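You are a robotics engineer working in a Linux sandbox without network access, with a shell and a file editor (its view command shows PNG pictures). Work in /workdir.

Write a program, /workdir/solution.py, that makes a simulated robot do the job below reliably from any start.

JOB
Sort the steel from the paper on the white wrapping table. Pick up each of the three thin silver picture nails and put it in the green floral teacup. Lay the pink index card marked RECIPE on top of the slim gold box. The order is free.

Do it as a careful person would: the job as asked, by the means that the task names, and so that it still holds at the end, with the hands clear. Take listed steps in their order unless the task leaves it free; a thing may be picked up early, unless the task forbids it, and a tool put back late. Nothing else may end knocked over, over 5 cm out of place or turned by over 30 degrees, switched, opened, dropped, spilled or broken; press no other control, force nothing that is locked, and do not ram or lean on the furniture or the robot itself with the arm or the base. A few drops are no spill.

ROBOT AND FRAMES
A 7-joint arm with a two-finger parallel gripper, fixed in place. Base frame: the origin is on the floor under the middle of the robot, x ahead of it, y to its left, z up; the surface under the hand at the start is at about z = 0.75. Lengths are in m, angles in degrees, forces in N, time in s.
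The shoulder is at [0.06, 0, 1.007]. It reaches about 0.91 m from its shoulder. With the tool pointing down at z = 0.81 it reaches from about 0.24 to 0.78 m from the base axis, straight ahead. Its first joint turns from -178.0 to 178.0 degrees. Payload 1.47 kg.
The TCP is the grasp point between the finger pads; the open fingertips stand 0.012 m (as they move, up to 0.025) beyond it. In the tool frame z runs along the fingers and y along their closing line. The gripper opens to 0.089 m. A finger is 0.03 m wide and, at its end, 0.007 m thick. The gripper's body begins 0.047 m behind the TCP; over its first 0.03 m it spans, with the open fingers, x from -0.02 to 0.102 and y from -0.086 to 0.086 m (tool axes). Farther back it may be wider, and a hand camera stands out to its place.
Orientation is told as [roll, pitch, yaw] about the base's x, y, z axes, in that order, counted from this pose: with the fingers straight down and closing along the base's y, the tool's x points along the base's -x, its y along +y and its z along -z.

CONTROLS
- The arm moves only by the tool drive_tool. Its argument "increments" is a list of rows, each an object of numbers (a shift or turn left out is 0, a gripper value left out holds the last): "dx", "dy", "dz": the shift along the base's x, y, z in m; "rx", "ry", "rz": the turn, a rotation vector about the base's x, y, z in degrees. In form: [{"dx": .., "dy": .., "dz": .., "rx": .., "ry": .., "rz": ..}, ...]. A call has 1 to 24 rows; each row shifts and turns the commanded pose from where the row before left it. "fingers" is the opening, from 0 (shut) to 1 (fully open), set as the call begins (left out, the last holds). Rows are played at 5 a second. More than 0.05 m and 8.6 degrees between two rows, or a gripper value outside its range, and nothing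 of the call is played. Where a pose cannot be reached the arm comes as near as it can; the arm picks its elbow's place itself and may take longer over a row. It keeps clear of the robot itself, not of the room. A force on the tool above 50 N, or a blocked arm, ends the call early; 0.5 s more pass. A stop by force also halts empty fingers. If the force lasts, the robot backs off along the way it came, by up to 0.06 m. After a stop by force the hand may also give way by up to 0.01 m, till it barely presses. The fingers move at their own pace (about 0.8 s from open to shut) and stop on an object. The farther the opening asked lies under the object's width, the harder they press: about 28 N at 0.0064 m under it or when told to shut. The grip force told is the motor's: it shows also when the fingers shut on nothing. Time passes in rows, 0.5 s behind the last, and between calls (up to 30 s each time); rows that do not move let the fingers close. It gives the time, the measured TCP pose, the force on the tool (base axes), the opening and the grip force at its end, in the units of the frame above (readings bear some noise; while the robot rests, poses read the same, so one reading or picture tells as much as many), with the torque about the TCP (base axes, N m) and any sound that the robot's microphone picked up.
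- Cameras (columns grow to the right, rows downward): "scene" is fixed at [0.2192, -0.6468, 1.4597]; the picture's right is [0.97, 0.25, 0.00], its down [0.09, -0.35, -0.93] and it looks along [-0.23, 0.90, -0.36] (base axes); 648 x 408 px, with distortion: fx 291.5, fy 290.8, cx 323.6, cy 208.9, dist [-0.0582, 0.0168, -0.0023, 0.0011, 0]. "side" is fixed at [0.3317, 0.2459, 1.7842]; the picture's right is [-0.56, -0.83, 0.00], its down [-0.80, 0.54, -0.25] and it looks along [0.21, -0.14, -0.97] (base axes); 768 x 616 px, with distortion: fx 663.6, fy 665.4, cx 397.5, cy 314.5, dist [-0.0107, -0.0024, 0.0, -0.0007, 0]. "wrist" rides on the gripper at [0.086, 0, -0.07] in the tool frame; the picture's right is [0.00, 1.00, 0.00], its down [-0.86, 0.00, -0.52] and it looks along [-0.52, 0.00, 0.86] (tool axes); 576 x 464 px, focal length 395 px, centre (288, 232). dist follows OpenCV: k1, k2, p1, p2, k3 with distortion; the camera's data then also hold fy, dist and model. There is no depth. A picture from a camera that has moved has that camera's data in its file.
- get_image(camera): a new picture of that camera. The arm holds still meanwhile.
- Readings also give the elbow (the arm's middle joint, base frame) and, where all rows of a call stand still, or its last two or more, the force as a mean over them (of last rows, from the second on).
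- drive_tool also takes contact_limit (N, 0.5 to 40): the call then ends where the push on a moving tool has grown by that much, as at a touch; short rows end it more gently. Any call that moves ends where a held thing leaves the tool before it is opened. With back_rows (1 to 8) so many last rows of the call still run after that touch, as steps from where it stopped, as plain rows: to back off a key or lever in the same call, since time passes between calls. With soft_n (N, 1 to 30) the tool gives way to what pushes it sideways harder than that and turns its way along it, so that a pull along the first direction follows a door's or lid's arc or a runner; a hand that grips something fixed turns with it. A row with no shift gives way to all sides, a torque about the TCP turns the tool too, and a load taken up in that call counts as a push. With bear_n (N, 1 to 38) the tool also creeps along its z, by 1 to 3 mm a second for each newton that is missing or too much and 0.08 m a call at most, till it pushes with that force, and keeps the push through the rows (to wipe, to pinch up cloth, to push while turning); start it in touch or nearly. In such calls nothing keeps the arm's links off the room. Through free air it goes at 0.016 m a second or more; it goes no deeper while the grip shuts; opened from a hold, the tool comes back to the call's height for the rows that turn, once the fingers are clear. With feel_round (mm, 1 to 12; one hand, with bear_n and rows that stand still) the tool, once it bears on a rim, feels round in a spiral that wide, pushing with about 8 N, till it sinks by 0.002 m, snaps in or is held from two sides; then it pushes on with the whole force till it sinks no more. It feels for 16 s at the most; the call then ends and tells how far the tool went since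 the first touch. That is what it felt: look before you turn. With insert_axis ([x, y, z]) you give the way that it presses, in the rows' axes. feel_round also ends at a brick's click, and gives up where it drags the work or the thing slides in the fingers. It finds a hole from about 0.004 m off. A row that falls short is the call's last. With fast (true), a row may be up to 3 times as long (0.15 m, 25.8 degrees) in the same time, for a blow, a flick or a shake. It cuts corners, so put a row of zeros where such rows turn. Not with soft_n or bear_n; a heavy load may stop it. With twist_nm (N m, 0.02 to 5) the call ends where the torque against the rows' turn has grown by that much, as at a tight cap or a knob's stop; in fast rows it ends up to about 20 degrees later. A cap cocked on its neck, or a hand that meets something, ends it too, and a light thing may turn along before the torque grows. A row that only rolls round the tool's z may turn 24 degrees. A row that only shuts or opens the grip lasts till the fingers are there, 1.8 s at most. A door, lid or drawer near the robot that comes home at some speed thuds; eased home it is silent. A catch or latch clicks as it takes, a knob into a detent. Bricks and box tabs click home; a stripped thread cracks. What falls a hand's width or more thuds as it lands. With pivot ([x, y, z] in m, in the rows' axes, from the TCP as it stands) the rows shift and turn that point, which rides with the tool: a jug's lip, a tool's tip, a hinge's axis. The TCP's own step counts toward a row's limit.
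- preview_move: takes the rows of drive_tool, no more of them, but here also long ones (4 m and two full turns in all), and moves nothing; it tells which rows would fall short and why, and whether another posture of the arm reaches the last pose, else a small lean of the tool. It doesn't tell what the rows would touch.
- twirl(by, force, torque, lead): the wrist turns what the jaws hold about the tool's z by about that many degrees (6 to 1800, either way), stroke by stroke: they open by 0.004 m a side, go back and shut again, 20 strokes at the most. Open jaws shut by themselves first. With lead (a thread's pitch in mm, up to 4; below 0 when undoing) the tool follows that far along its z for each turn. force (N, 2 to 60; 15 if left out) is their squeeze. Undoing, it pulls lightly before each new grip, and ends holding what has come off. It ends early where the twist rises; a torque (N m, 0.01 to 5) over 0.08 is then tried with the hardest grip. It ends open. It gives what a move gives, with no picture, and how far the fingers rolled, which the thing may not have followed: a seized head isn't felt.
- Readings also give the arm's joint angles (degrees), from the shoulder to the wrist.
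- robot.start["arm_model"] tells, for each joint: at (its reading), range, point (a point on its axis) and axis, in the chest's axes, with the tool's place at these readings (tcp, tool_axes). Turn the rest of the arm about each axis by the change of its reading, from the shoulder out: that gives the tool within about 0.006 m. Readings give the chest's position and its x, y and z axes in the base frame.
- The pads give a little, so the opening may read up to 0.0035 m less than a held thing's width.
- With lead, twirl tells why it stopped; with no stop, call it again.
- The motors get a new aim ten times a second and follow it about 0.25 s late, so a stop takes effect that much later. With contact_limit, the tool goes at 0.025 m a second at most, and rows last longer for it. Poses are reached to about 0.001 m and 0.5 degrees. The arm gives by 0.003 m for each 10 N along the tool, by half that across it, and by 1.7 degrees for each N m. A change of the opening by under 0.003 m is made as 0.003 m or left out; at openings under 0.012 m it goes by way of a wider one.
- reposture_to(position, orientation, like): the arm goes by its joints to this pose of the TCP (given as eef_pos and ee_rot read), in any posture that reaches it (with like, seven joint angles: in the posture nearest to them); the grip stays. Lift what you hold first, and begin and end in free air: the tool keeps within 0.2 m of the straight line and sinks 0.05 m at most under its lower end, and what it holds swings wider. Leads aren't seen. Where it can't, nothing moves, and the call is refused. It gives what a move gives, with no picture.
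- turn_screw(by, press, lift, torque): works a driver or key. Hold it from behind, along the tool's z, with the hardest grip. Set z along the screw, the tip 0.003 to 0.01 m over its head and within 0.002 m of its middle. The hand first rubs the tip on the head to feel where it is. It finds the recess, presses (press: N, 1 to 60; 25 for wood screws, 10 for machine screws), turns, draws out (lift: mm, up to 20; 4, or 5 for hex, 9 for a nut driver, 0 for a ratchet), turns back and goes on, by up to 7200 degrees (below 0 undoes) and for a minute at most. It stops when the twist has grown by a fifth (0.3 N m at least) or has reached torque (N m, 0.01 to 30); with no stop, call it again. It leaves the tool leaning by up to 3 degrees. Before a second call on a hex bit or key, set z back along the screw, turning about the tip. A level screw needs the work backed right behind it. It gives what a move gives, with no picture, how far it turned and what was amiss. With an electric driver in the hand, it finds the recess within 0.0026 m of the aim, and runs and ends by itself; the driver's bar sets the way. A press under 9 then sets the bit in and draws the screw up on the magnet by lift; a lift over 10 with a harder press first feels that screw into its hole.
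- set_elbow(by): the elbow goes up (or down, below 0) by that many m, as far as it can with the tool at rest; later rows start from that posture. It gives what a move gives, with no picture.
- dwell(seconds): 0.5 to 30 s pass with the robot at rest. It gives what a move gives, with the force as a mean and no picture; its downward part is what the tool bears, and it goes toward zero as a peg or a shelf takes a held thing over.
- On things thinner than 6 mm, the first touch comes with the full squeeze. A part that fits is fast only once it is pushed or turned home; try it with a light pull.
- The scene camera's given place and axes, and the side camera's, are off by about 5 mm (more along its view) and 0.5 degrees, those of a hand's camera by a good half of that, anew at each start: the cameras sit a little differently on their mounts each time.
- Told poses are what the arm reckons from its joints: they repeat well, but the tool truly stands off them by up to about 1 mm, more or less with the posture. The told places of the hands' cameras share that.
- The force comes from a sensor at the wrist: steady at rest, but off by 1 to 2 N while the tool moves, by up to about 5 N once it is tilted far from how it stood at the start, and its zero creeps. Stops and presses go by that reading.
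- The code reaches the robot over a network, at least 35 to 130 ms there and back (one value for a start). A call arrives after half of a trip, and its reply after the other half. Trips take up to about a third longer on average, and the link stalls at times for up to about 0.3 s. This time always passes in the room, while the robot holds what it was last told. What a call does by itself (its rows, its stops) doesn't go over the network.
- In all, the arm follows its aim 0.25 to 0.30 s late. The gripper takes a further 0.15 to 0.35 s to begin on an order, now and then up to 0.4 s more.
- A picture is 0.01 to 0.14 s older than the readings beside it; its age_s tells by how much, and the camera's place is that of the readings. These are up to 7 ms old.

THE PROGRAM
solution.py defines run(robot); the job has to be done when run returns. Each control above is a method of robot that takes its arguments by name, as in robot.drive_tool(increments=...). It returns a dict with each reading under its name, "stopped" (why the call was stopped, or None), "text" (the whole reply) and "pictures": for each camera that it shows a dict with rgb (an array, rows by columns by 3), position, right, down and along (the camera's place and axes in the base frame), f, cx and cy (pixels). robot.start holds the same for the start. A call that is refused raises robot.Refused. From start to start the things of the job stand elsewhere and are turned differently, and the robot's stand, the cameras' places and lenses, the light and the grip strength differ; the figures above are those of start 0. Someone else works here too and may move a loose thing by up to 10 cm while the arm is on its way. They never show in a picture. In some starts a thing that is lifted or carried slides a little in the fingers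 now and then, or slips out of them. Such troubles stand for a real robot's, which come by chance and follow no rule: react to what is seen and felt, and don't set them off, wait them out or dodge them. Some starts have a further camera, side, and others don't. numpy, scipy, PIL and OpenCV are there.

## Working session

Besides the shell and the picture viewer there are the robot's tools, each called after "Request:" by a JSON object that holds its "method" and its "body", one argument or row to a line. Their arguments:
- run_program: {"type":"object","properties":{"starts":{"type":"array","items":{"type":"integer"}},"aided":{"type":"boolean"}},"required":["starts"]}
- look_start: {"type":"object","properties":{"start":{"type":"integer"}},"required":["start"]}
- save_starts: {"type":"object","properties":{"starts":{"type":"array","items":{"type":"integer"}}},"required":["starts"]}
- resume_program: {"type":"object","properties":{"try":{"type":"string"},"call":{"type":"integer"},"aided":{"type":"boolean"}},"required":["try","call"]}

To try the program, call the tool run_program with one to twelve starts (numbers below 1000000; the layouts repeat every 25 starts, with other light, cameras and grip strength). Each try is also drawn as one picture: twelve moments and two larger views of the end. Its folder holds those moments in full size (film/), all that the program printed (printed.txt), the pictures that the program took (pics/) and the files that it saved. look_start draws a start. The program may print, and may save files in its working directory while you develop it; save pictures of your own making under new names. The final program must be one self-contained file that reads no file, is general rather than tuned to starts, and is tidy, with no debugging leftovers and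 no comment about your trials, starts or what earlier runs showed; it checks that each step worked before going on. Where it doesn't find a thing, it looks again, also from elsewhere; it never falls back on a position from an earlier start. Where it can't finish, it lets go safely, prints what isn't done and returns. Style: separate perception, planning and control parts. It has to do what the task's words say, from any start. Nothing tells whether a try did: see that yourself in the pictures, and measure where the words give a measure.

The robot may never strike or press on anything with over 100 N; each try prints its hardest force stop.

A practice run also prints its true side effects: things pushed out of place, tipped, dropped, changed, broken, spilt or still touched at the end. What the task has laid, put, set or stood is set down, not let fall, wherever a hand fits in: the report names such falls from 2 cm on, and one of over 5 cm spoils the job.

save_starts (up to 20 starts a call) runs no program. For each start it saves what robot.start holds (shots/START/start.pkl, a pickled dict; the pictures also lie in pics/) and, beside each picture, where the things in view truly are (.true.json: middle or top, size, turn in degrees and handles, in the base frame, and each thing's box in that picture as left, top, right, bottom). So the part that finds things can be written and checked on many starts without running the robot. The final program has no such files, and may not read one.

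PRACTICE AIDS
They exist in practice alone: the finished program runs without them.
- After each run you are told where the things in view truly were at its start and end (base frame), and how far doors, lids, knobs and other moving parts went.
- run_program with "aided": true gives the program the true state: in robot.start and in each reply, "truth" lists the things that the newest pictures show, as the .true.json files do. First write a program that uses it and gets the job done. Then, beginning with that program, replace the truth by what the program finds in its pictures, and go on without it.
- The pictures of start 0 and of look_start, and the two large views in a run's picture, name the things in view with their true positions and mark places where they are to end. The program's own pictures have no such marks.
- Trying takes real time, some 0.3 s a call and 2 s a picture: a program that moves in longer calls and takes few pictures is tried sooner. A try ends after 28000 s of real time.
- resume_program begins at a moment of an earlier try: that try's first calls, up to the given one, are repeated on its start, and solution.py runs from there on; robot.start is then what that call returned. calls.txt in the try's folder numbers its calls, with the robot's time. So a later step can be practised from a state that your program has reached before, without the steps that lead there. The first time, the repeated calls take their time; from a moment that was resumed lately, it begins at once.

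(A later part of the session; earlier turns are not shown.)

```bash
cd /workdir && sed -n 520,1010p solution.py
```

```text
def floor_layer(photo):
    """The orange-brown of the floor, which the flat tags on the table share."""
    red, blue, _ = photo.tints(1.2)
    return cv2.morphologyEx(np.float32((red > 0.12) & (blue < -0.25)), cv2.MORPH_OPEN, disc(5))


def cream_layer(photo):
    """Cream paper: yellower than the table top, and brighter than a warm shadow."""
    _, blue, light = photo.tints(2.5)
    return np.float32(opened((blue < -0.055) & (light > -0.17), 8))


def bulky_layer(photo, bare):
    """Large things. Their tops may be as white as the table, so each fills its convex hull."""
    low = np.max([floor_layer(photo), gold_layer(photo), opened(pink_layer(photo), 10)], axis=0)
    things = np.uint8((bare < 0.5) | (photo.tints(0.6)[0] > 0.2))
    things &= photo.clear & (cv2.dilate(low, disc(9)) < 0.5)
    labels, count = ndimage.label(cv2.dilate(things, disc(int(photo.pixels_across(0.01)))))
    hulls = np.zeros_like(bare)
    for label in range(1, count + 1):
        hull = cv2.convexHull(cv2.findNonZero(things & (labels == label)))
        if cv2.contourArea(hull) > photo.pixels_across(0.13) ** 2:
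            cv2.fillConvexPoly(hulls, hull, 1)
    return hulls


def find_edge(photos):
    """The table's near edge to the left of the robot; its yaw points into the table."""
    grid = Grid((0.05, 0.3), (0.4, 0.66), 0.002)
    points, marks = grid.points(), []
    for photo in photos:
        bare = (photo.read(bare_layer(photo), points, TABLE_Z) > 0.5)
        seen = photo.sees(points, TABLE_Z)
        windows = np.lib.stride_tricks.sliding_window_view(np.where(seen, bare, 2), 24, axis=0)
        steps = np.argwhere((windows == np.repeat([0, 1], 12)).all(axis=-1))
        marks.extend(grid.place(steps + [11.5, 0]))
    if len(marks) < 30:
        return None
    x, y = np.array(marks).T
    slope = stats.theilslopes(x, y)[0]
    middle = np.array([np.median(x - slope * (y - y.mean())), y.mean()])
    return Item(middle, -np.degrees(np.arctan(slope)), np.ptp(y), len(marks))


def signed_distance(mask):
    inside, outside = (cv2.distanceTransform(np.uint8(m), cv2.DIST_L2, 5) for m in (mask, ~mask))
    return np.clip(np.where(mask, 0.5 - inside, outside - 0.5) * ROOM.cell, -1, 1)


def clearance_over(distances, height, points):
    return np.maximum(ROOM.read(distances, points[..., :2], 1.0), points[..., 2] - TABLE_Z - height)


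class TableMap:
    """How far each spot is from the things on the table: flat and tall ones, cup and card.

    A spot that no picture shows stays as on the earlier map; without one it counts as tall.
    """

    def __init__(self, photos, edge, cup, box, card, earlier=None):
        self.edge, self.cup = edge, earlier and earlier.cup
        points = ROOM.points()
        on_top = self.inset(points) > 0.012
        known, bare, bulky, near_cup = (np.zeros(ROOM.shape, bool) for _ in range(4))
        for photo in photos:
            in_view = photo.sees(points, TABLE_Z) & on_top
            seen = in_view & ~behind_cup(photo, cup, points, 0.012)
            top = bare_layer(photo)
            layers = top, floor_layer(photo), cream_layer(photo), bulky_layer(photo, top)
            plain, brown, cream, large = (photo.read(layer, points, TABLE_Z) > 0.5 for layer in layers)
            known |= seen
            near_cup |= in_view & ~seen
            bare |= seen & plain & ~cream & ~large
            bulky |= seen & (large | opened(~plain & ~brown, 2))
        self.unseen = on_top & ~known & ~near_cup
        if earlier:
            bare |= ~known & (earlier.to_flat > 0)
            bulky |= ~known & earlier.tall
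            self.unseen &= earlier.unseen
        flat = opened(on_top & ~bare & (bulky | ~near_cup), 1)
        off_box = slab_distance(points, box, BOX_SIZE) > 0.015 if box else on_top
        labels, _ = ndimage.label(closed(opened(bulky & off_box, 2), 6))
        self.tall = closed(np.isin(labels, labels[opened(bulky & off_box, 10)]) & (labels > 0), 10) & off_box
        tall = self.tall | (signed_distance(opened(self.unseen, 10)) < -0.02)
        self.to_flat, self.to_tall = signed_distance(flat | tall), signed_distance(tall)
        self.to_card = slab_distance(points, card, CARD_SIZE) if card else np.ones(ROOM.shape)
        self.to_cup = np.ones(ROOM.shape)
        if cup or self.cup:
            self.set_cup(cup or self.cup)

    def set_cup(self, cup):
        if cup.yaw is None and self.cup and distance(cup.xy, self.cup.xy) < 0.008:
            cup = cup._replace(yaw=self.cup.yaw)
        self.cup = cup
        offset = ROOM.points() - cup.xy
        if cup.yaw is None:
            self.to_cup = np.linalg.norm(offset, axis=-1) - CUP_HANDLE_REACH
        else:
            along = np.clip(offset @ unit(cup.yaw), 0, CUP_HANDLE_REACH - 0.005)
            to_handle = np.linalg.norm(offset - along[..., None] * unit(cup.yaw), axis=-1) - 0.006
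            self.to_cup = np.minimum(np.linalg.norm(offset, axis=-1) - CUP_RADIUS - 0.002, to_handle)

    def inset(self, xy):
        return inset(xy, self.edge)

    def cup_clearance(self, points):
        return clearance_over(self.to_cup, CUP_HEIGHT, points)

    def clearance(self, points, with_cup=True):
        """How far points of the room are from the nearest thing."""
        room = np.minimum(clearance_over(self.to_flat, FLAT_HEIGHT, points),
                          clearance_over(self.to_tall, TALL_HEIGHT, points))
        return np.minimum(room, self.cup_clearance(points)) if with_cup else room


# ======================================================================================
# Planning
# ======================================================================================

# Where the hand comes down, its opening, the middle of what it takes (tool frame), how it goes on.
Move = namedtuple("Move", "pose opening middle onward", defaults=(None, None, ()))
# A push on the card along an arc; the setback is from the card's middle to the side that is pushed.
Stroke = namedtuple("Stroke", "bearing setback curvature length")


def wrist_span(pose):
    """The distance from the shoulder to the wrist that a pose asks of the arm."""
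    along = tool_axes(pose)[:, 2]
    offset = pose[:3] - WRIST_LENGTH * along - [*SHOULDER, SHOULDER_Z]
    return float(np.hypot(offset @ along, np.linalg.norm(np.cross(offset, along)) - WRIST_OFFSET))


def in_reach(pose):
    return WRIST_SPANS[0] < wrist_span(pose) < WRIST_SPANS[1] and abs(wrist_turn(pose)) < 155


def wrist_turn(pose):
    return wrap(pose[3] - azimuth(pose))


def drawn_into_reach(pose):
    """The pose, shifted toward or away from the shoulder as far as the arm needs."""
    outward = np.r_[unit(azimuth(pose)), 0, 0, 0, 0]
    for _ in range(60):
        span = wrist_span(pose)
        if WRIST_SPANS[0] <= span <= WRIST_SPANS[1]:
            break
        pose = pose + outward * (0.004 if span < WRIST_SPANS[0] else -0.004)
    return pose


def hand_hull(opening):
    """Points on the hand's hull in the tool frame; the first sixteen are on the fingers."""
    inner = opening * FULL_OPENING / 2
    tip = fingertip_reach(2 * inner)
    rings = [(-0.015, 0.015, inner + 0.007, tip), (-0.015, 0.015, inner + 0.012, tip - 0.025),
             (-0.012, 0.012, inner + 0.026, -0.03), (-0.02, 0.02, max(0.05, inner + 0.042), -0.052),
             (0.07, 0.11, 0.018, -0.052), (0.07, 0.11, 0.018, -0.098), (-0.057, 0.037, 0.05, -0.1),
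             (-0.045, 0.045, 0.045, -0.17), (-0.045, 0.045, 0.045, -0.25)]
    return np.array([(x, y, z) for low, high, half, z in rings
                     for x, y in itertools.product((low, (low + high) / 2, high), (-half, 0, half))
                     if y or x in (low, high)])


def in_room(pose, tool_points):
    return pose[:3] + tool_points @ tool_axes(pose).T


def crowding(table, pose, opening, with_cup=True):
    """A cost for how near the fingers and the rest of the hand come to other things."""
    room = table.clearance(in_room(pose, hand_hull(opening)), with_cup)
    return 70 * np.clip(0.008 - room[:16].min(), 0, 0.03) + 30 * np.clip(0.02 - room[16:].min(), 0, 0.06)


def ranked(options):
    return [option for _, option in sorted(options, key=lambda pair: pair[0])]


def sweep(start, goal, step, turn=7.5):
    """Evenly spaced poses after a start up to a goal, on an arc about the shoulder."""
    ends = [np.r_[distance(pose, SHOULDER), azimuth(pose), pose[2], wrist_turn(pose), pose[4:]]
            for pose in (start, goal)]
    for count in itertools.count(1):
        polar = np.linspace(*ends, count + 1)
        poses = np.c_[SHOULDER + polar[:, :1] * unit(polar[:, 1]), polar[:, 2],
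                      polar[:, 1] + polar[:, 3], polar[:, 4:]]
        longest_shift, longest_turn = np.linalg.norm(increments(poses).reshape(-1, 2, 3), axis=2).max(axis=0)
        if longest_shift < step and longest_turn < turn:
            return list(poses[1:])


def increments(poses):
    """Shifts and rotation vectors from each pose to the next."""
    poses = np.asarray(poses)
    turns = Rotation.from_euler("ZYX", poses[:, 3:] * [1, -1, 1], degrees=True)
    return np.c_[np.diff(poses[:, :3], axis=0), (turns[1:] * turns[:-1].inv()).as_rotvec(degrees=True)]


def alike(pose, other):
    """Whether two poses are the same but for the robot's own play."""
    step = increments([pose, other])[0]
    return np.linalg.norm(step[:3]) < 0.005 and np.linalg.norm(step[3:]) < 4


def headroom(pose, table, hull, margin):
    """By how much a pose has to be raised to keep a margin from the things on the table."""
    lifts = np.arange(0.0, 0.2, 0.01)
    points = in_room(pose, hull) + lifts[:, None, None] * [0, 0, 1]
    return lifts[np.argmax(table.clearance(points).min(axis=1) > margin)] if table else 0.0


def arched_route(start, goal, table, hull, step, detour):
    """Up, across and down again, as low as the things on the table allow."""
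    across = np.array([start, *sweep(start, goal, step)])
    bulge = detour * np.sin(np.linspace(0, np.pi, len(across)))
    across[:, :2] += bulge[:, None] * unit(np.linspace(azimuth(start), azimuth(goal), len(across)))
    across[:, 2] += [max(0.0, TABLE_Z + CRUISING_HEIGHT - in_room(pose, hull)[:, 2].min()) for pose in across]
    if table:
        margins = np.full(len(across), 0.02)
        for end in (start, goal):
            at_end = table.clearance(in_room(end, hull)).min() - 0.003
            margins = np.minimum(margins, at_end + 0.3 * np.linalg.norm(across[:, :2] - end[:2], axis=1))
        lifts = [headroom(pose, table, hull, margin) for pose, margin in zip(across, margins)]
        across[:, 2] += ndimage.maximum_filter1d(lifts, 3)
    corners = [start, *map(drawn_into_reach, across), goal]
    return [pose for a, b in zip(corners, corners[1:]) if np.abs(increments([a, b])).max() > 1e-4
            for pose in sweep(a, b, step * 1.1, 8.2)]


def route_risk(poses, table, hull, load):
    """A cost for passing tall things, for going high, and for a load that isn't over the clear top."""
    gaps = np.array([ROOM.read(table.to_tall, in_room(pose, hull)[:, :2]).min() for pose in poses])
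    risk = 30 * np.clip(0.04 - gaps, 0, 0.08)
    if load is not None:
        margin = 0.02 + np.linalg.norm(np.ptp(load, axis=0)) / 2
        xy = np.array([in_room(pose, load).mean(axis=0)[:2] for pose in poses])
        things = [ROOM.read(layer, xy) for layer in (table.to_cup, table.to_card, table.to_flat)]
        risk += [3, 3, 2, 1] @ np.clip(margin - np.array([table.inset(xy), *things]), 0, margin)
    return risk.sum() + 20 * max(pose[2] for pose in poses)


def route(start, goal, table, hull, load=None):
    """The safest of a few routes, the direct one and some that bulge in or out."""
    if table is None:
        return arched_route(start, goal, table, hull, 0.044, 0.0)
    step, bulges = 0.044, (0, -0.12, -0.25)
    if load is not None:
        hull, step, bulges = np.vstack([hull, load]), 0.03, (0, -0.12, 0.12, -0.25)
    options = []
    for detour in np.array(bulges) * distance(start, goal):
        path = arched_route(start, goal, table, hull, step, detour)
        options.append((route_risk([start, *path], table, hull, load) + 0.3 * abs(detour), path))
    return ranked(options)[0]


def view_pose(xy, height):
    """The hand pose from which the camera sees a spot from above, clear of the fingers."""
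    heading = azimuth(xy)
    lean = np.interp(distance(xy, SHOULDER), [0.24, 0.4], [6, CAMERA_SLANT])
    spot = xy + unit(heading) * height * np.tan(np.radians(max(CAMERA_SLANT - lean - 7, -4)))
    return drawn_into_reach(pose_placing(CAMERA_IN_TOOL, [*spot, TABLE_Z + height], heading, lean))


def survey_poses(round_number):
    """Views that together cover the table within reach; each round they lie a little elsewhere."""
    turn, height = ((0, 0.38), (-10, 0.36), (10, 0.34))[round_number % 3]
    rings = ((0.35, (65, 28, -8, -45)), (0.62, (-27, 0, 27, 54)))
    return [drawn_into_reach(pose_placing(CAMERA_IN_TOOL, [*(SHOULDER + radius * unit(bearing + turn)),
                                                           TABLE_Z + height], bearing + turn, CAMERA_SLANT))
            for radius, bearings in rings for bearing in bearings]


def touching_pose(xy, heading, lean, opening):
    """The pose in which the lowest part of the fingertips rests on a spot of the table."""
    lowest = [-FINGER_HALF_WIDTH * np.sign(lean), 0, fingertip_reach(opening * FULL_OPENING)]
    return pose_placing(lowest, [*xy, TABLE_Z], heading, lean)


def nail_grasps(nail, table):
    """Ways to pinch a nail without touching the cup, the best first.

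    A long nail is taken toward one end; a short one is kept near the middle of the fingers.
    """
    options = []
    for end, skew, lean, opening in itertools.product(
            (0, 180), (0, -15, 15, -30, 30), (0, 10, -10, 20, -20, 30), (0.28, 0.19)):
        heading = nail.yaw + end + skew
        offset = -0.01 * np.sign(lean) if nail.length < LONG_NAIL else -0.019 if lean > 0 else 0.019
        spot = nail.xy + offset * unit(nail.yaw + end)
        pose = touching_pose(spot, heading, lean, opening)
        clear = table.cup_clearance(in_room(pose, hand_hull(opening))).min() > 0.002
        if clear and in_reach(pose) and in_reach(raised(pose, 0.03)):
            middle = (np.r_[spot - offset * unit(heading), NAIL_Z] - pose[:3]) @ tool_axes(pose)
            cost = (crowding(table, pose, opening) + (skew / 30) ** 2 + abs(skew) / 60 + abs(lean) / 35
                    + 0.5 * (wrist_turn(pose) / 150) ** 2 + (0.15 + abs(skew) / 30) * (opening < 0.25))
            options.append((cost, Move(pose, opening, middle)))
    return ranked(options)


def nail_releases(nail, grasp, cup, table):
    """Poses that hold a nail low in the cup, the best first. A long nail goes in aslant."""
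    if nail.length < LONG_NAIL:
        lean, shift, height = np.clip(grasp.pose[4], -10, 10), 0.0, 0.021
    else:
        free_end = np.sign(grasp.middle[0])
        lean, shift, height = grasp.pose[4] - 45 * free_end, -0.006 * free_end, 0.041
    options = []
    for turn in range(-150, 151, 30):
        heading = azimuth(cup.xy) + turn
        spot = cup.xy + shift * unit(heading)
        pose = pose_placing(grasp.middle, [*spot, TABLE_Z + height], heading, lean)
        if in_reach(pose) and in_reach(raised(pose, 0.06)):
            cramped = max(0.0, 0.3 - wrist_span(pose))
            cost = crowding(table, pose, 0.17, with_cup=False) + 0.4 * (turn / 150) ** 2 + 8 * cramped
            options.append((cost, Move(pose)))
    return ranked(options)


def arc(xy, bearing, curvature, length):
    """Where an arc ends, and its bearing there."""
    turn = curvature * length
    chord = length * np.sinc(turn / (2 * np.pi))
    return xy + chord[..., None] * unit(bearing + np.degrees(turn) / 2), bearing + np.degrees(turn)


def docked(xy, yaw, table, slack=0.0):
    """Whether a card juts end first over the near edge, where a level hand has room for it."""
    return ((np.abs(table.inset(xy) - DOCK_INSET) < 0.0032 + 0.004 * slack)
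            & (np.abs(wrap(yaw - table.edge.yaw, 180)) < 6 + 7 * slack)
            & (np.abs(xy[..., 1] - np.mean(DOCK_SPAN)) < np.ptp(DOCK_SPAN) / 2 + 0.02 * slack))


def outline(half_length, half_width):
    """Points around a rectangle, along and across it from its middle."""
    shares = np.linspace(-1, 1, 5)
    return np.array([(a * half_length, b * half_width) for a in shares for b in shares
                     if max(abs(a), abs(b)) == 1])


def room_for_card(xy, bearing, table, half_size=CARD_HALF_SIZE):
    """How near the outline of a card, turned to a bearing, comes to other things."""
    ahead, left = np.float32(unit(bearing)), np.float32(unit(bearing + 90))
    to_things = np.minimum(table.to_flat, table.to_cup)
    return np.min([ROOM.read(to_things, xy + a * ahead + b * left) for a, b in outline(*half_size)], axis=0)


def room_for_pusher(xy, bearing, table):
    """How near two fingertips that push along a bearing come to other things or their limits."""
    left = unit(bearing + 90)
    radius = np.linalg.norm(xy - SHOULDER, axis=-1)
    inner_finger = table.inset(xy) + 0.025 * np.abs(left @ unit(table.edge.yaw))
    rooms = [ROOM.read(table.to_tall, xy) - 0.045, radius - 0.235, 0.71 - radius, inner_finger - 0.011]
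    for side in (-1, 1):
        rooms += [ROOM.read(table.to_flat, xy + side * 0.025 * left) - 0.015,
                  ROOM.read(table.to_cup, xy + side * 0.033 * left) - 0.02]
    return np.min(rooms, axis=0)


def plan_stroke(card, table):
    """The first of the pushes that bring the card to its dock, found by a beam search.

    A state is a row: the card's x, y and yaw, the cost so far, and the first stroke on the way to it.
    """
    least_room = min(0.004, room_for_card(card.xy, card.yaw, table) - 0.005)
    least_inset = min(0.055, table.inset(card.xy) - 0.003)
    beam = np.array([[*card.xy, card.yaw, 0.0, np.nan, 0, 0, 0]])
    best = None
    for _ in range(8):
        reached = np.vstack([pushed_states(beam, side, table, least_room, least_inset) for side in range(4)])
        done = reached[docked(reached[:, :2], reached[:, 2], table)]
        if len(done):
            done[:, 3] += np.abs(wrap(done[:, 2] - table.edge.yaw, 180)) / 60
            best = min([*done] if best is None else [best, *done], key=lambda row: row[3])
        beam = most_promising(reached if best is None else reached[reached[:, 3] + 1 < best[3]], table)
        if not len(beam):
            break
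    return None if best is None else Stroke(*best[4:])


def pushed_states(beam, side, table, least_room, least_inset):
    """All states that one push on a side of the card can reach from those of the beam."""
    curvatures = np.array([0.0, -2, 2, -4.5, 4.5, -7, 7])[:, None]
    lengths = np.arange(1, 51) * 0.006
    setback, half_width = CARD_HALF_SIZE[::-1 if side % 2 else 1]
    behind = setback + FINGER_HALF_WIDTH
    start, bearing = beam[:, None, None, :2], beam[:, None, None, 2] + 90 * side
    xy, ahead = arc(start, bearing, curvatures, lengths)
    card_room = room_for_card(xy, ahead, table, (setback, half_width))
    hand_room = np.minimum(room_for_pusher(xy - behind * unit(ahead), ahead, table),
                           room_for_pusher(start - (behind + PUSH_GAP) * unit(bearing), bearing, table))
    outward = unit(ahead) @ unit(table.edge.yaw) < -0.9
    on_table = table.inset(xy) > np.where(outward, min(DOCK_INSET - 0.004, least_inset), least_inset)
    possible = on_table & (card_room > least_room) & (hand_room > 0) & (np.abs(curvatures * lengths) < 1.6)
    tightness = np.maximum(0.02 - card_room, 0) + np.maximum(0.012 - hand_room, 0)
    cost = (beam[:, None, None, 3] + 1 + lengths * (1.5 + 0.15 * np.abs(curvatures))
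            + 3 * np.cumsum(tightness, axis=-1))
    state, bend, step = np.nonzero(np.logical_and.accumulate(possible, axis=-1))
    stroke = np.c_[bearing[state, 0, 0], np.full(len(state), setback), curvatures[bend, 0], lengths[step]]
    first = np.where(np.isnan(beam[state, 4:5]), stroke, beam[state, 4:])
    return np.c_[xy[state, bend, step], ahead[state, bend, step] - 90 * side, cost[state, bend, step], first]


def most_promising(states, table):
    """The cheapest state in each cell of place and turn, cut to those nearest the dock."""
    aside = np.maximum(np.abs(states[:, 1] - np.mean(DOCK_SPAN)) - np.ptp(DOCK_SPAN) / 2, 0)
    askew = np.abs(wrap(states[:, 2] - table.edge.yaw, 180)) / 90
    states = states[np.argsort(states[:, 3] + 7 * aside + 0.8 * askew + 2 * table.inset(states[:, :2]))]
    cells = np.floor(np.c_[states[:, :2] / 0.03, states[:, 2] % 180 / 15]) @ [1e4, 1e2, 1]
    return states[np.sort(np.unique(cells, return_index=True)[1])[:250]]


def card_pushes(card, stroke, table):
    """The hand's poses along a stroke, fingertips on the table, either way round; the best first."""
    count = int(np.ceil(stroke.length / 0.012))
    xy, bearings = arc(card.xy, stroke.bearing, stroke.curvature, np.linspace(0, stroke.length, count + 1))
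    xy = xy - (stroke.setback + FINGER_HALF_WIDTH) * unit(bearings)
    xy, bearings = np.vstack([xy[0] - PUSH_GAP * unit(bearings[0]), xy]), np.r_[bearings[0], bearings]
    height = TABLE_Z + fingertip_reach(PUSH_OPENING * FULL_OPENING)
    options = []
    for flip in (0, 180):
        path = [np.r_[point, height, bearing + flip, 0, 0] for point, bearing in zip(xy, bearings)]
        twist = max(abs(wrist_turn(pose)) for pose in path)
        if twist < 165:
            crowded = max(crowding(table, pose, PUSH_OPENING) for pose in path)
            options.append((twist / 150 + crowded, Move(path[0], PUSH_OPENING, onward=path[1:])))
    return ranked(options)


def card_drags(card, table):
    """Ways to drag a card by its face out of a place that is too tight or too far; the best first."""
    options = []
    for bearing in range(0, 360, 15):
        track = card.xy + np.linspace(0, DRAG_LENGTH, 22)[:, None] * unit(bearing)
        room = np.minimum(room_for_card(track, card.yaw, table), table.inset(track) - 0.06)
        remote = max(abs(distance(track[-1], SHOULDER) - 0.47) - 0.1, 0)
        lead = 0.025 * np.cos(np.radians(bearing - card.yaw)) * unit(card.yaw)
        for lean in (0, 15, 30, 45):
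            path = [touching_pose(xy + lead, azimuth(card.xy), lean, DRAG_OPENING) for xy in track]
            if in_reach(raised(path[0], 0.045)) and in_reach(path[-1]):
                crowded = max(crowding(table, pose, DRAG_OPENING) for pose in path[::7])
                cost = crowded + 12 * remote - 30 * np.minimum(room, 0.03).mean()
                options.append((cost, Move(path[0], DRAG_OPENING, onward=path[1:])))
                break
    return ranked(options)


def level_pose(tool_point, point, bearing, pitch=0.0):
    """A hand that points along a bearing, pitched down, with its fingers one above the other."""
    return pose_placing(tool_point, point, bearing + 90, 0.0, pitch - 90)


def card_grasp(card, table):
    """The level grasp of a docked card, with the fingertips just short of the table's edge."""
    bearing = table.edge.yaw + wrap(card.yaw - table.edge.yaw, 180)
    slant = np.radians(bearing - table.edge.yaw)
    beyond_tips = (table.inset(card.xy) + 0.008 + 0.009 * abs(np.sin(slant))) / np.cos(slant)
    middle = np.array([0, 0, fingertip_reach(CARD_OPENING * FULL_OPENING) + beyond_tips])
    return Move(level_pose(middle, [*card.xy, TABLE_Z + CARD_SIZE[2] / 2], bearing), CARD_OPENING, middle)


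def held_card(middle):
    """The outline of a held card in the tool frame."""
    along, across = outline(*CARD_HALF_SIZE).T
    return middle + np.c_[across, np.zeros_like(along), along]


def card_releases(middle, box, table):
    """Poses that hold the card aslant with its far end on the box, the best first.

    The card may lie a little off the box's middle, to keep clear of what stands beside it.
    """
    height = TABLE_Z + BOX_SIZE[2] + 0.001 + CARD_HALF_SIZE[0] * np.sin(np.radians(CARD_PITCH))
    bulk = ndimage.gaussian_filter(np.float32(table.tall | (table.to_cup < 0)), 0.07 / ROOM.cell)
    options = []
    for turn, back, aside in itertools.product(range(0, 360, 15), (0.005, 0.013), (0, -0.007, 0.007)):
        bearing = box.yaw + turn
        xy = box.xy - back * unit(bearing) + aside * unit(bearing + 90)
        pose = level_pose(middle, [*xy, height], bearing, CARD_PITCH)
        withdrawn = shifted(pose, -0.04 * unit(bearing))
        if all(map(in_reach, (pose, raised(pose, 0.04), withdrawn))):
            across = abs(wrap(turn, 180)) / 90
            inward = abs(wrap(bearing - azimuth(box.xy))) / 180
            crowded = (crowding(table, pose, 1.0) + crowding(table, withdrawn, 1.0)
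                       + 8 * ROOM.read(bulk, in_room(pose, held_card(middle))[:, :2]).mean())
            options.append((crowded + 4 * across + inward ** 2 + 30 * back + 3 * abs(aside), Move(pose)))
    return ranked(options)


def free_spot(table, near):
```

```bash
cd /workdir && sed -n 1010,1491p solution.py
```

```text
def free_spot(table, near):
    """A spot within easy reach that is far from all things and from the table's edge."""
    points = ROOM.points()
    room = np.min([table.to_flat, table.to_cup, table.inset(points), np.full(ROOM.shape, 0.15)], axis=0)
    awkward = np.abs(np.linalg.norm(points - SHOULDER, axis=-1) - 0.48)
    merit = room - np.maximum(awkward - 0.1, 0) - 0.05 * np.linalg.norm(points - near[:2], axis=-1)
    return ROOM.place(np.unravel_index(np.argmax(merit), merit.shape))


# ======================================================================================
# Control
# ======================================================================================

class Setback(Exception):
    """A step did not work; the job looks again and tries anew."""


class Arm:
    """The robot's controls, in terms of hand poses."""

    def __init__(self, robot):
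        self.robot, self.reading = robot, robot.start
        self.opening = self.width / FULL_OPENING
        self.load = None

    @property
    def width(self):
        return self.reading["gripper_width"]

    @property
    def pose(self):
        turn = Rotation.from_euler("xyz", self.reading["ee_rot"], degrees=True) * HALF_TURN
        heading, dip, roll = turn.as_euler("ZYX", degrees=True)
        return np.r_[self.reading["eef_pos"], heading, -dip, roll]

    def picture(self):
        return self.robot.get_image(camera="wrist")["pictures"]["wrist"]

    def square_up(self, pose):
        """Take up a pose on the spot, with the elbow and the wrist in one upright plane."""
        joints = self.reading["joint angles"]
        turn = Rotation.from_matrix(tool_axes(pose) * [-1, 1, -1])
        self.reading = self.robot.reposture_to(
            position=pose[:3].tolist(), orientation=turn.as_euler("xyz", degrees=True).tolist(),
            like=[azimuth(pose), joints[1], 0, joints[3], 0, joints[5], 0])

    def face_outward(self):
        """Turn the camera away from the robot; from there the wrist can turn far both ways."""
        self.square_up(np.r_[self.pose[:3], azimuth(self.pose), 0, 0])

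    def tidy_posture(self):
        if abs(self.reading["joint angles"][2]) > 25:
            with contextlib.suppress(self.robot.Refused):
                self.square_up(self.pose)

    def rows(self, poses):
        return [dict(zip(("dx", "dy", "dz", "rx", "ry", "rz"), map(float, row)))
                for row in increments([self.pose, *poses])]

    def can_follow(self, poses):
        spaced = poses[::-1][::len(poses) // MAX_ROWS + 1][::-1]
        try:
            return "fall short" not in self.robot.preview_move(increments=self.rows(spaced))["text"]
        except self.robot.Refused:
            return False

    def follow(self, poses, **options):
        """Drive through poses; tells whether something stopped the hand on the way."""
        rows = self.rows(poses)
        for first in range(0, len(rows), MAX_ROWS):
            self.reading = self.robot.drive_tool(increments=rows[first:first + MAX_ROWS], **options)
            self.check_load()
            if self.reading["stopped"]:
                return True
        return False

    def move(self, goal, step=0.04):
        if self.follow(sweep(self.pose, goal, step)):
            raise Setback("the hand was stopped")

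    def rise(self):
        """Lift the hand straight up till the fingers are clear of the cup's height."""
        lack = RIM_Z + 0.05 - self.pose[2]
        if lack > 0.005:
            self.move(drawn_into_reach(raised(self.pose, lack)), 0.02)

    def travel(self, goal, table, opening=None):
        """Go to a pose over the things on the table, setting empty fingers on the way."""
        options = {}
        if opening is not None and opening != self.opening:
            self.rise()
            self.opening = options["fingers"] = opening
        for _ in range(3):
            path = self.route_to(goal, table)
            if path and self.follow(path, **options):
                raise Setback("the hand was stopped")
            if alike(self.pose, goal):
                return
        raise Setback("a pose is out of reach")

    def route_to(self, goal, table):
        return route(self.pose, goal, table, hand_hull(self.opening), self.load)

    def feel_to(self, goal, limit=3.0):
        """Creep toward a pose; tells whether the hand touched something first."""
        return self.follow(sweep(self.pose, goal, 0.0052), contact_limit=limit)

    def touch_table(self, pose):
        """Lower the fingertips till they touch, and make sure that it is the table."""
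        touched = self.feel_to(raised(pose, -0.006))
        if not touched or self.pose[2] > pose[2] + 0.0035:
            raise Setback("the fingers did not land on the bare table")

    def slide(self, move, height, limit):
        """Go on along the table at a height over the touch; tells whether something was in the way."""
        lift = self.pose[2] + height - move.pose[2]
        return self.follow([raised(pose, lift) for pose in (move.pose, *move.onward)], contact_limit=limit)

    def grip(self, opening):
        self.opening = opening
        self.reading = self.robot.drive_tool(increments=[{"dx": 0.0}], fingers=opening)

    def pinch(self, thickness, outline):
        """Shut the fingers on a thing of a known thickness, whose outline then rides along."""
        opening = self.opening
        self.grip(0.0)
        if not 0.5 * thickness < self.width < thickness + 0.003:
            self.grip(opening)
            raise Setback("the fingers did not get hold of it")
        self.load = outline

    def release(self, *openings):
        self.check_load()
        self.load = None
        for opening in openings:
            self.grip(opening)

    def check_load(self):
        if self.load is not None and self.width < 0.001:
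            self.load = None
            raise Setback("it slipped out of the fingers")


# ======================================================================================
# The job
# ======================================================================================

class Job:
    """Looks, plans and acts, and keeps what is known of the table."""

    def __init__(self, robot):
        self.arm = Arm(robot)
        self.failures = (Setback, robot.Refused)
        self.calibration = self.table = self.edge = self.cup = self.box = self.card = None
        self.loose_nails, self.failed_poses = [], []
        self.surveys, self.nails_in_cup, self.card_on_box = 0, 0, False

    # ---- looking ----

    def photo(self):
        return Photo(self.arm.picture(), self.arm.width, self.calibration)

    def go_to_view(self, pose):
        pose = drawn_into_reach(raised(pose, headroom(pose, self.table, hand_hull(1.0), 0.03)))
        self.arm.travel(pose, self.table, 1.0 if self.arm.load is None else None)
        self.arm.tidy_posture()

    def look_at(self, xy, height=0.27):
        """A picture of a spot from above. If the cup shows in it, its place is renewed."""
        self.go_to_view(view_pose(xy, height))
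        photo = self.photo()
        cup = find_cup([photo])
        if cup and cup.score > 0.035:
            self.cup = cup
            self.table.set_cup(cup)
        return photo

    def survey(self):
        """Look over the whole table and renew all that is known of it."""
        self.surveys += 1
        shots = []
        for pose in survey_poses(self.surveys - 1):
            self.go_to_view(pose)
            shots.append((self.arm.picture(), self.arm.width))
        self.calibration = self.calibration or calibrate([picture for picture, _ in shots])
        photos = [Photo(*shot, self.calibration) for shot in shots]
        self.edge = find_edge(photos) or self.edge
        if self.edge is None:
            raise Setback("the table's edge is not to be found")
        self.cup, self.box, self.card = find_cup(photos), find_box(photos) or self.box, find_card(photos)
        self.table = TableMap(photos, self.edge, self.cup, self.box, self.card, self.table)
        self.loose_nails = self.nails_in(photos)

    def nails_in(self, photos):
        """The nails that pictures show, without look-alikes on top of bulky things."""
        return [nail for nail in find_nails(photos, self.table.cup, self.edge)
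                if ROOM.read(self.table.to_tall, nail.xy, 1.0) > -0.03]

    def look_for(self, name, find):
        """Find a thing anew from right above: where it was, else around there, else anywhere."""
        for _ in range(4):
            if getattr(self, name) is None:
                self.survey()
                continue
            spot = getattr(self, name).xy
            for height in (0.27, 0.38, 0.27):
                photo = self.look_at(spot, height)
                thing = find([photo])
                if thing and distance(thing.xy, spot) < 0.04:
                    setattr(self, name, thing)
                    return photo
                spot = thing.xy if thing else spot
            setattr(self, name, None)
        raise Setback(f"the {name} is not to be found")

    def look_for_cup(self):
        photo = self.look_for("cup", find_cup)
        self.table.set_cup(self.cup)
        return photo

    def look_for_card(self):
        photo = self.look_for("card", find_card)
        if self.table.inset(self.card.xy) < 0.06:
            self.table.edge = find_edge([photo]) or self.edge
        return photo

    def look_for_nail(self, nail):
        """Look at a nail from close by, and from other sides till two sightings agree."""
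        sightings = [nail]
        for back, aside in ((0, 0), (0.03, 0.05), (0.03, -0.05), (0.06, 0)):
            bearing = azimuth(nail.xy)
            photo = self.look_at(nail.xy - back * unit(bearing) + aside * unit(bearing + 90))
            near = [other for other in self.nails_in([photo]) if distance(other.xy, nail.xy) < 0.13]
            if near:
                nail = min(near, key=lambda other: mismatch(other, sightings[-1]))
                if any(mismatch(nail, other) < 0.016 for other in sightings):
                    return nail
                sightings.append(nail)
        raise Setback("a nail is not to be found again")

    # ---- steps that all moves share ----

    def approach(self, moves, hover):
        """Hover over the best move that has not failed before and that the robot can reach."""
        untried = (move for move in moves if not any(alike(move.pose, pose) for pose in self.failed_poses))
        for move in itertools.islice(untried, 25):
            above = raised(move.pose, hover)
            if self.arm.can_follow([*self.arm.route_to(above, self.table), move.pose, *move.onward]):
                self.come_down(move, above)
                return move
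        raise Setback("no pose for it is in reach")

    def come_down(self, move, above):
        """Travel to the pose above a move. If the map shows a thing there, feel the way down to it."""
        lift = headroom(above, self.table, hand_hull(move.opening or self.arm.opening), 0.0)
        self.arm.travel(drawn_into_reach(raised(above, lift)) if lift else above, self.table, move.opening)
        with self.trying(move):
            if lift and self.arm.feel_to(above):
                raise Setback("something is in the hand's way")

    @contextlib.contextmanager
    def trying(self, move):
        """Note a move that fails, so that the next try takes another."""
        try:
            yield
        except Setback:
            self.failed_poses.append(move.pose)
            raise

    def attempt(self, step, *arguments):
        """Run a step. If it fails, say why and get the hand empty and clear."""
        try:
            step(*arguments)
            return True
        except self.failures as failure:
            print("Setback:", failure)
            self.recover()
            return False

    def recover(self):
        for step in (self.arm.rise, self.put_back, self.arm.rise):
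            with contextlib.suppress(*self.failures):
                step()

    def put_back(self):
        """Set whatever is still held down on a free spot of the table."""
        if self.arm.load is None:
            return
        held_level = self.arm.pose[5] < -45
        spot = free_spot(self.table, self.arm.pose)
        middle = self.arm.load.mean(axis=0)
        if held_level:
            pose = level_pose(middle, [*spot, TABLE_Z + 0.044], azimuth(spot) - 45, CARD_PITCH + 12)
        else:
            pose = pose_placing(middle, [*spot, NAIL_Z], azimuth(spot))
        self.arm.travel(raised(pose, 0.03), self.table)
        self.arm.feel_to(pose)
        self.arm.release(*((0.3, 0.6, 1.0) if held_level else (0.2,)))
        if held_level:
            self.arm.move(shifted(pose, -0.05 * unit(pose[3] - 90)), 0.01)

    # ---- nails ----

    def sort_nails(self):
        """Move the nails till a look over the table shows no more of them."""
        idle_rounds = 0
        for _ in range(8):
            before = self.nails_in_cup
            for nail in sorted(self.loose_nails[:NAIL_COUNT + 1], key=lambda nail: nail.length):
                if not self.attempt(self.move_nail, nail, idle_rounds > 0):
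                    self.attempt(self.move_nail, nail, idle_rounds > 0)
            self.attempt(self.survey)
            idle_rounds = idle_rounds + 1 if self.nails_in_cup == before else 0
            if idle_rounds > 2 or (self.nails_in_cup >= NAIL_COUNT and (idle_rounds or not self.loose_nails)):
                return

    def move_nail(self, nail, in_any_order):
        """Put a nail into the cup. A long one would stand in the way there, so it waits for the others."""
        if self.cup is None:
            self.look_for_cup()
        nail = self.look_for_nail(nail)
        if nail.length >= LONG_NAIL and self.nails_in_cup < NAIL_COUNT - 1 and not in_any_order:
            return
        grasp = self.pick_nail(nail)
        self.lower_into_cup(nail, grasp)
        self.arm.release(0.16)
        self.arm.move(raised(self.arm.pose, 0.06), 0.015)
        self.check_beside_cup()
        self.nails_in_cup += 1

    def pick_nail(self, nail):
        grasp = self.approach(nail_grasps(nail, self.table), 0.03)
        along = unit(nail.yaw) @ tool_axes(grasp.pose)[:2]
        with self.trying(grasp):
            self.arm.touch_table(grasp.pose)
            self.arm.pinch(NAIL_THICKNESS, grasp.middle + np.outer([-0.5, 0, 0.5], along) * nail.length)
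        self.arm.move(raised(self.arm.pose, 0.03), 0.01)
        return grasp

    def lower_into_cup(self, nail, grasp):
        """Bring the held nail down in the cup, making sure before and after that the rim is around it."""
        for _ in range(4):
            self.look_for_cup()
            pose = self.approach(nail_releases(nail, grasp, self.cup, self.table), 0.06).pose
            if rim_in_place(self.photo(), self.cup):
                self.arm.feel_to(pose, 2.5)
                if self.arm.pose[2] < pose[2] + 0.02 and rim_in_place(self.photo(), self.cup):
                    return
                self.arm.move(raised(pose, 0.06), 0.015)
            self.failed_poses.append(pose)
        raise Setback("the nail could not be lowered into the cup")

    def check_beside_cup(self):
        for nail in self.nails_in([self.look_for_cup()]):
            is_new = not any(same_nail(nail, other) for other in self.loose_nails)
            if is_new and distance(nail.xy, self.cup.xy) < 0.09:
                raise Setback("the nail came down beside the cup")

    # ---- card ----

    def lay_card(self):
        for _ in range(6):
            if self.attempt(self.move_card):
                return

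    def move_card(self):
        if self.box is None:
            self.look_for("box", find_box)
        if not self.check_card():
            self.dock_card()
            self.lower_onto_box(self.take_card())
            if not self.check_card():
                self.survey()
                raise Setback("the card does not lie on the box")

    def dock_card(self):
        """Push the card, stroke by stroke, till one end juts over the table's edge."""
        pushable = True
        for _ in range(16):
            if docked(self.card.xy, self.card.yaw, self.table, slack=1.0):
                return
            stroke = plan_stroke(self.card, self.table) if pushable else None
            if stroke is None:
                self.drag()
            pushable = stroke is None or self.attempt(self.push, stroke)
            self.look_for_card()
        raise Setback("the card did not get to the edge")

    def drag(self):
        move = self.approach(card_drags(self.card, self.table), 0.045)
        if self.arm.feel_to(raised(move.pose, -0.004)):
            self.arm.slide(move, -0.0012, 12)
            self.card = self.card._replace(xy=self.card.xy + 0.7 * (self.arm.pose - move.pose)[:2])

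    def push(self, stroke):
        move = self.approach(card_pushes(self.card, stroke, self.table), 0.03)
        self.arm.touch_table(move.pose)
        blocked = self.arm.slide(move, 0.0005, 10)
        xy, bearing = arc(self.card.xy, stroke.bearing, stroke.curvature, np.array(stroke.length))
        self.card = self.card._replace(xy=xy)
        self.arm.move(raised(shifted(self.arm.pose, -0.004 * unit(bearing)), 0.004))
        if blocked:
            raise Setback("the push was blocked")

    def take_card(self):
        """Pinch the jutting end of the docked card with a level hand, and lift it."""
        grasp = card_grasp(self.card, self.table)
        ahead = unit(grasp.pose[3] - 90)
        before = shifted(grasp.pose, -0.05 * ahead)
        self.arm.travel(level_pose(np.zeros(3), raised(before, 0.11)[:3], before[3] - 90, 35), self.table,
                        grasp.opening)
        card = find_card([self.photo()])
        if card is None or distance(card.xy, self.card.xy) > 0.015:
            raise Setback("the card has moved")
        self.arm.move(raised(before, 0.07))
        self.arm.move(before, 0.02)
        try:
            self.arm.feel_to(grasp.pose)
            self.arm.pinch(CARD_SIZE[2], held_card(grasp.middle))
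        except Setback:
            self.arm.move(before, 0.01)
            raise
        self.arm.move(raised(self.arm.pose, 0.04), 0.01)
        return grasp

    def lower_onto_box(self, grasp):
        """Rest the card's far end on the box, then let the near end down on the opening lower finger."""
        for _ in range(5):
            pose = self.approach(card_releases(grasp.middle, self.box, self.table), 0.04).pose
            if not self.box_in_place():
                continue
            self.arm.feel_to(pose, 2.0)
            if self.arm.pose[2] < pose[2] + 0.012:
                self.arm.release(0.3, 0.6, 1.0)
                self.arm.move(shifted(self.arm.pose, -0.04 * unit(pose[3] - 90)), 0.01)
                self.card = self.card._replace(xy=self.box.xy)
                return
            self.failed_poses.append(pose)
        raise Setback("the card could not be lowered onto the box")

    def box_in_place(self):
        """Look past the held card at the box; if it is not where it was, find it anew."""
        box = find_box([self.photo()])
        if box and distance(box.xy, self.box.xy) < 0.01 and abs(wrap(box.yaw - self.box.yaw, 180)) < 12:
            return True
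        pose = shifted(self.arm.pose, -0.06 * unit(self.arm.pose[3] - 90))
        self.arm.travel(drawn_into_reach(raised(pose, 0.1)), self.table)
        self.box = find_box([self.photo()]) or box
        if self.box is None:
            raise Setback("the box is not to be found")
        return False

    def check_card(self):
        """The card has to lie over the box, and to look as large as it would at that height."""
        card = find_card([self.look_for_card()], TABLE_Z + BOX_SIZE[2])
        self.card_on_box = bool(card and card.score > self.card.score
                                and slab_distance(card.xy, self.box, BOX_SIZE) < -0.005)
        return self.card_on_box

    # ---- the whole ----

    def do(self):
        self.attempt(self.arm.face_outward)
        self.attempt(self.survey)
        self.sort_nails()
        self.lay_card()
        self.recover()

    def report(self):
        missing = max(NAIL_COUNT - self.nails_in_cup, 0)
        if missing:
            print(f"Not done: {missing} of the nails are not known to be in the cup.")
        if not self.card_on_box:
            print("Not done: the card does not lie on the gold box.")
        if self.card_on_box and not missing:
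            print("Done: the nails are in the cup and the card lies on the gold box.")


def run(robot):
    job = Job(robot)
    job.do()
    job.report()
```

View /workdir/runs/020_start2011/film.png

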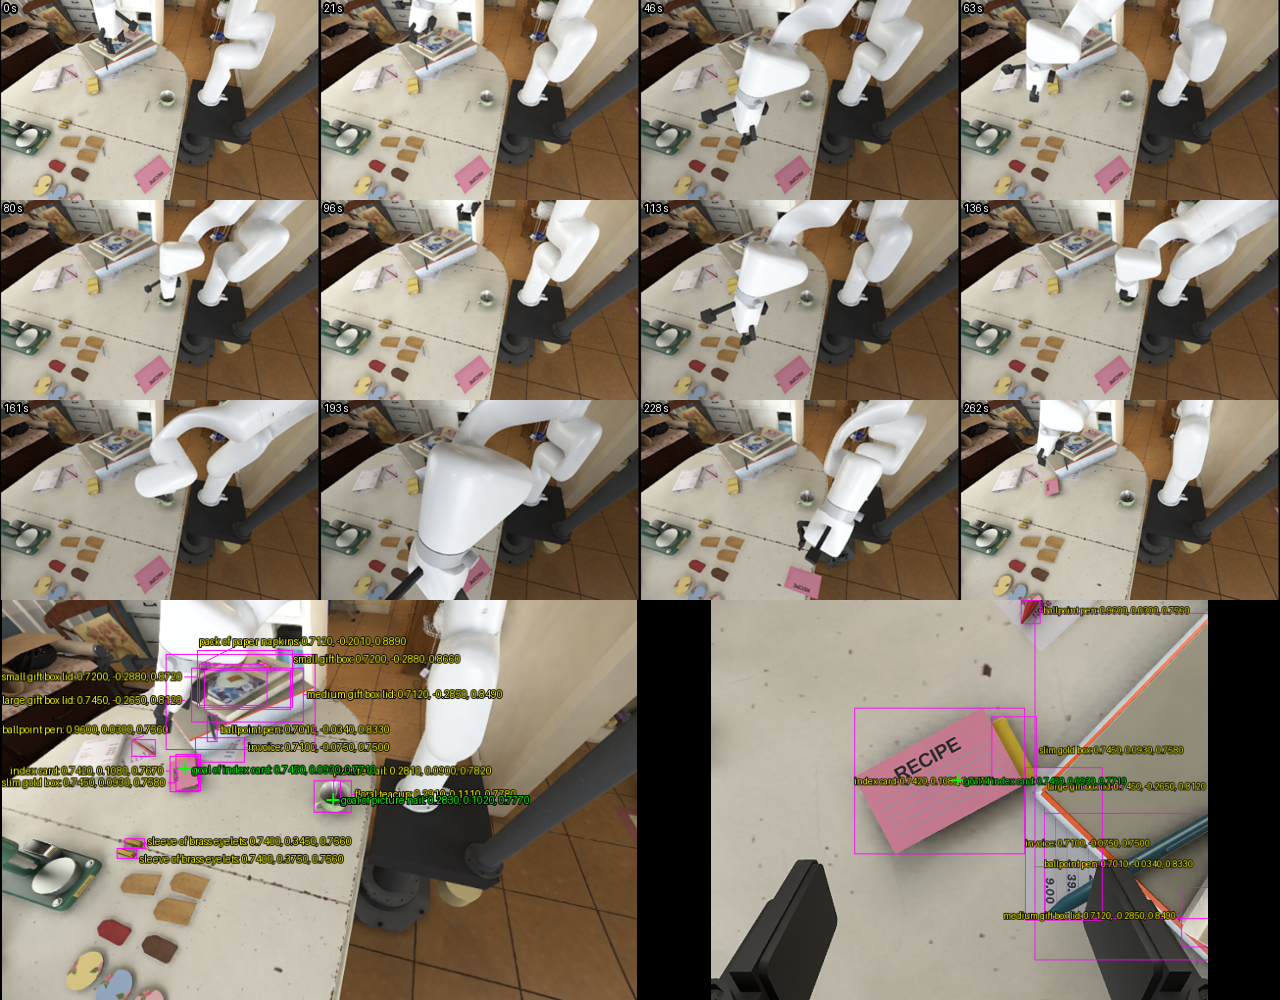

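```bash
cd /workdir && cat runs/020_start2024/printed.txt; ls runs/020_start2024/pics | tr '\n' ' '; echo; cat t_final.py
```

```text
Done: the nails are in the cup and the card lies on the gold box.
000_scene.json 000_scene.png 000_side.json 000_side.png 000_wrist.json 000_wrist.png 004_wrist.json 004_wrist.png 006_wrist.json 006_wrist.png 008_wrist.json 008_wrist.png 011_wrist.json 011_wrist.png 015_wrist.json 015_wrist.png 017_wrist.json 017_wrist.png 019_wrist.json 019_wrist.png 022_wrist.json 022_wrist.png 025_wrist.json 025_wrist.png 034_wrist.json 034_wrist.png 037_wrist.json 037_wrist.png 040_wrist.json 040_wrist.png 044_wrist.json 044_wrist.png 047_wrist.json 047_wrist.png 049_wrist.json 049_wrist.png 051_wrist.json 051_wrist.png 054_wrist.json 054_wrist.png 056_wrist.json 056_wrist.png 058_wrist.json 058_wrist.png 062_wrist.json 062_wrist.png 065_wrist.json 065_wrist.png 068_wrist.json 068_wrist.png 070_wrist.json 070_wrist.png 074_wrist.json 074_wrist.png 077_wrist.json 077_wrist.png 079_wrist.json 079_wrist.png 081_wrist.json 081_wrist.png 084_wrist.json 084_wrist.png 086_wrist.json 086_wrist.png 088_wrist.json 088_wrist.png 091_wrist.json 091_wrist.png 093_wrist.json 093_wrist.png 096_wrist.json 096_wrist.png 098_wrist.json 098_wrist.png 100_wrist.json 100_wrist.png 103_wrist.json 103_wrist.png 112_wrist.json 112_wrist.png 115_wrist.json 115_wrist.png 118_wrist.json 118_wrist.png 124_wrist.json 124_wrist.png 126_wrist.json 126_wrist.png 128_wrist.json 128_wrist.png 130_wrist.json 130_wrist.png 133_wrist.json 133_wrist.png 136_wrist.json 136_wrist.png 139_wrist.json 139_wrist.png 141_wrist.json 141_wrist.png 143_wrist.json 143_wrist.png 146_wrist.json 146_wrist.png 148_wrist.json 148_wrist.png 156_wrist.json 156_wrist.png 159_wrist.json 159_wrist.png 161_wrist.json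 161_wrist.png 166_wrist.json 166_wrist.png 168_wrist.json 168_wrist.png 170_wrist.json 170_wrist.png 172_wrist.json 172_wrist.png 175_wrist.json 175_wrist.png 179_wrist.json 179_wrist.png 181_wrist.json 181_wrist.png 184_wrist.json 184_wrist.png 188_wrist.json 188_wrist.png 190_wrist.json 190_wrist.png 199_wrist.json 199_wrist.png 208_wrist.json 208_wrist.png 211_wrist.json 211_wrist.png 221_wrist.json 221_wrist.png 229_wrist.json 229_wrist.png 
"""last close view of the cup and last view of the card, for each try of a run"""
import sys,glob,cv2,numpy as np,devlib,json
ims=[];names=[]
for d in sorted(glob.glob(f'runs/{sys.argv[1]}_*')):
    fs=sorted(glob.glob(d+'/pics/*_wrist.png')); best=None
    for f in fs:
        im=cv2.imread(f)[...,::-1]; c=np.log(cv2.GaussianBlur(im,(0,0),1).astype(np.float32)+4)
        g=c[...,1]-np.maximum(c[...,0],c[...,2]); g=(g-np.median(g))>.06
        g[300:]=0
        if g.sum()>350:
            ys,xs=np.nonzero(g); cy,cx=np.median(ys),np.median(xs)
            if abs(cx-288)<70 and 90<cy<260 and 100<np.ptp(np.percentile(xs,[3,97]))<200: best=(im,int(cy),int(cx))
    im,cy,cx=best; im=np.pad(im,((150,150),(150,150),(0,0)))[cy:cy+300,cx:cx+300]
    last=cv2.imread(fs[-1])[...,::-1][30:330,138:438]
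    ims+=[im.copy(),last.copy()]; names+=[d.split('start')[1]]*2
devlib.sheet(ims,6,'view/a.png',names)
```

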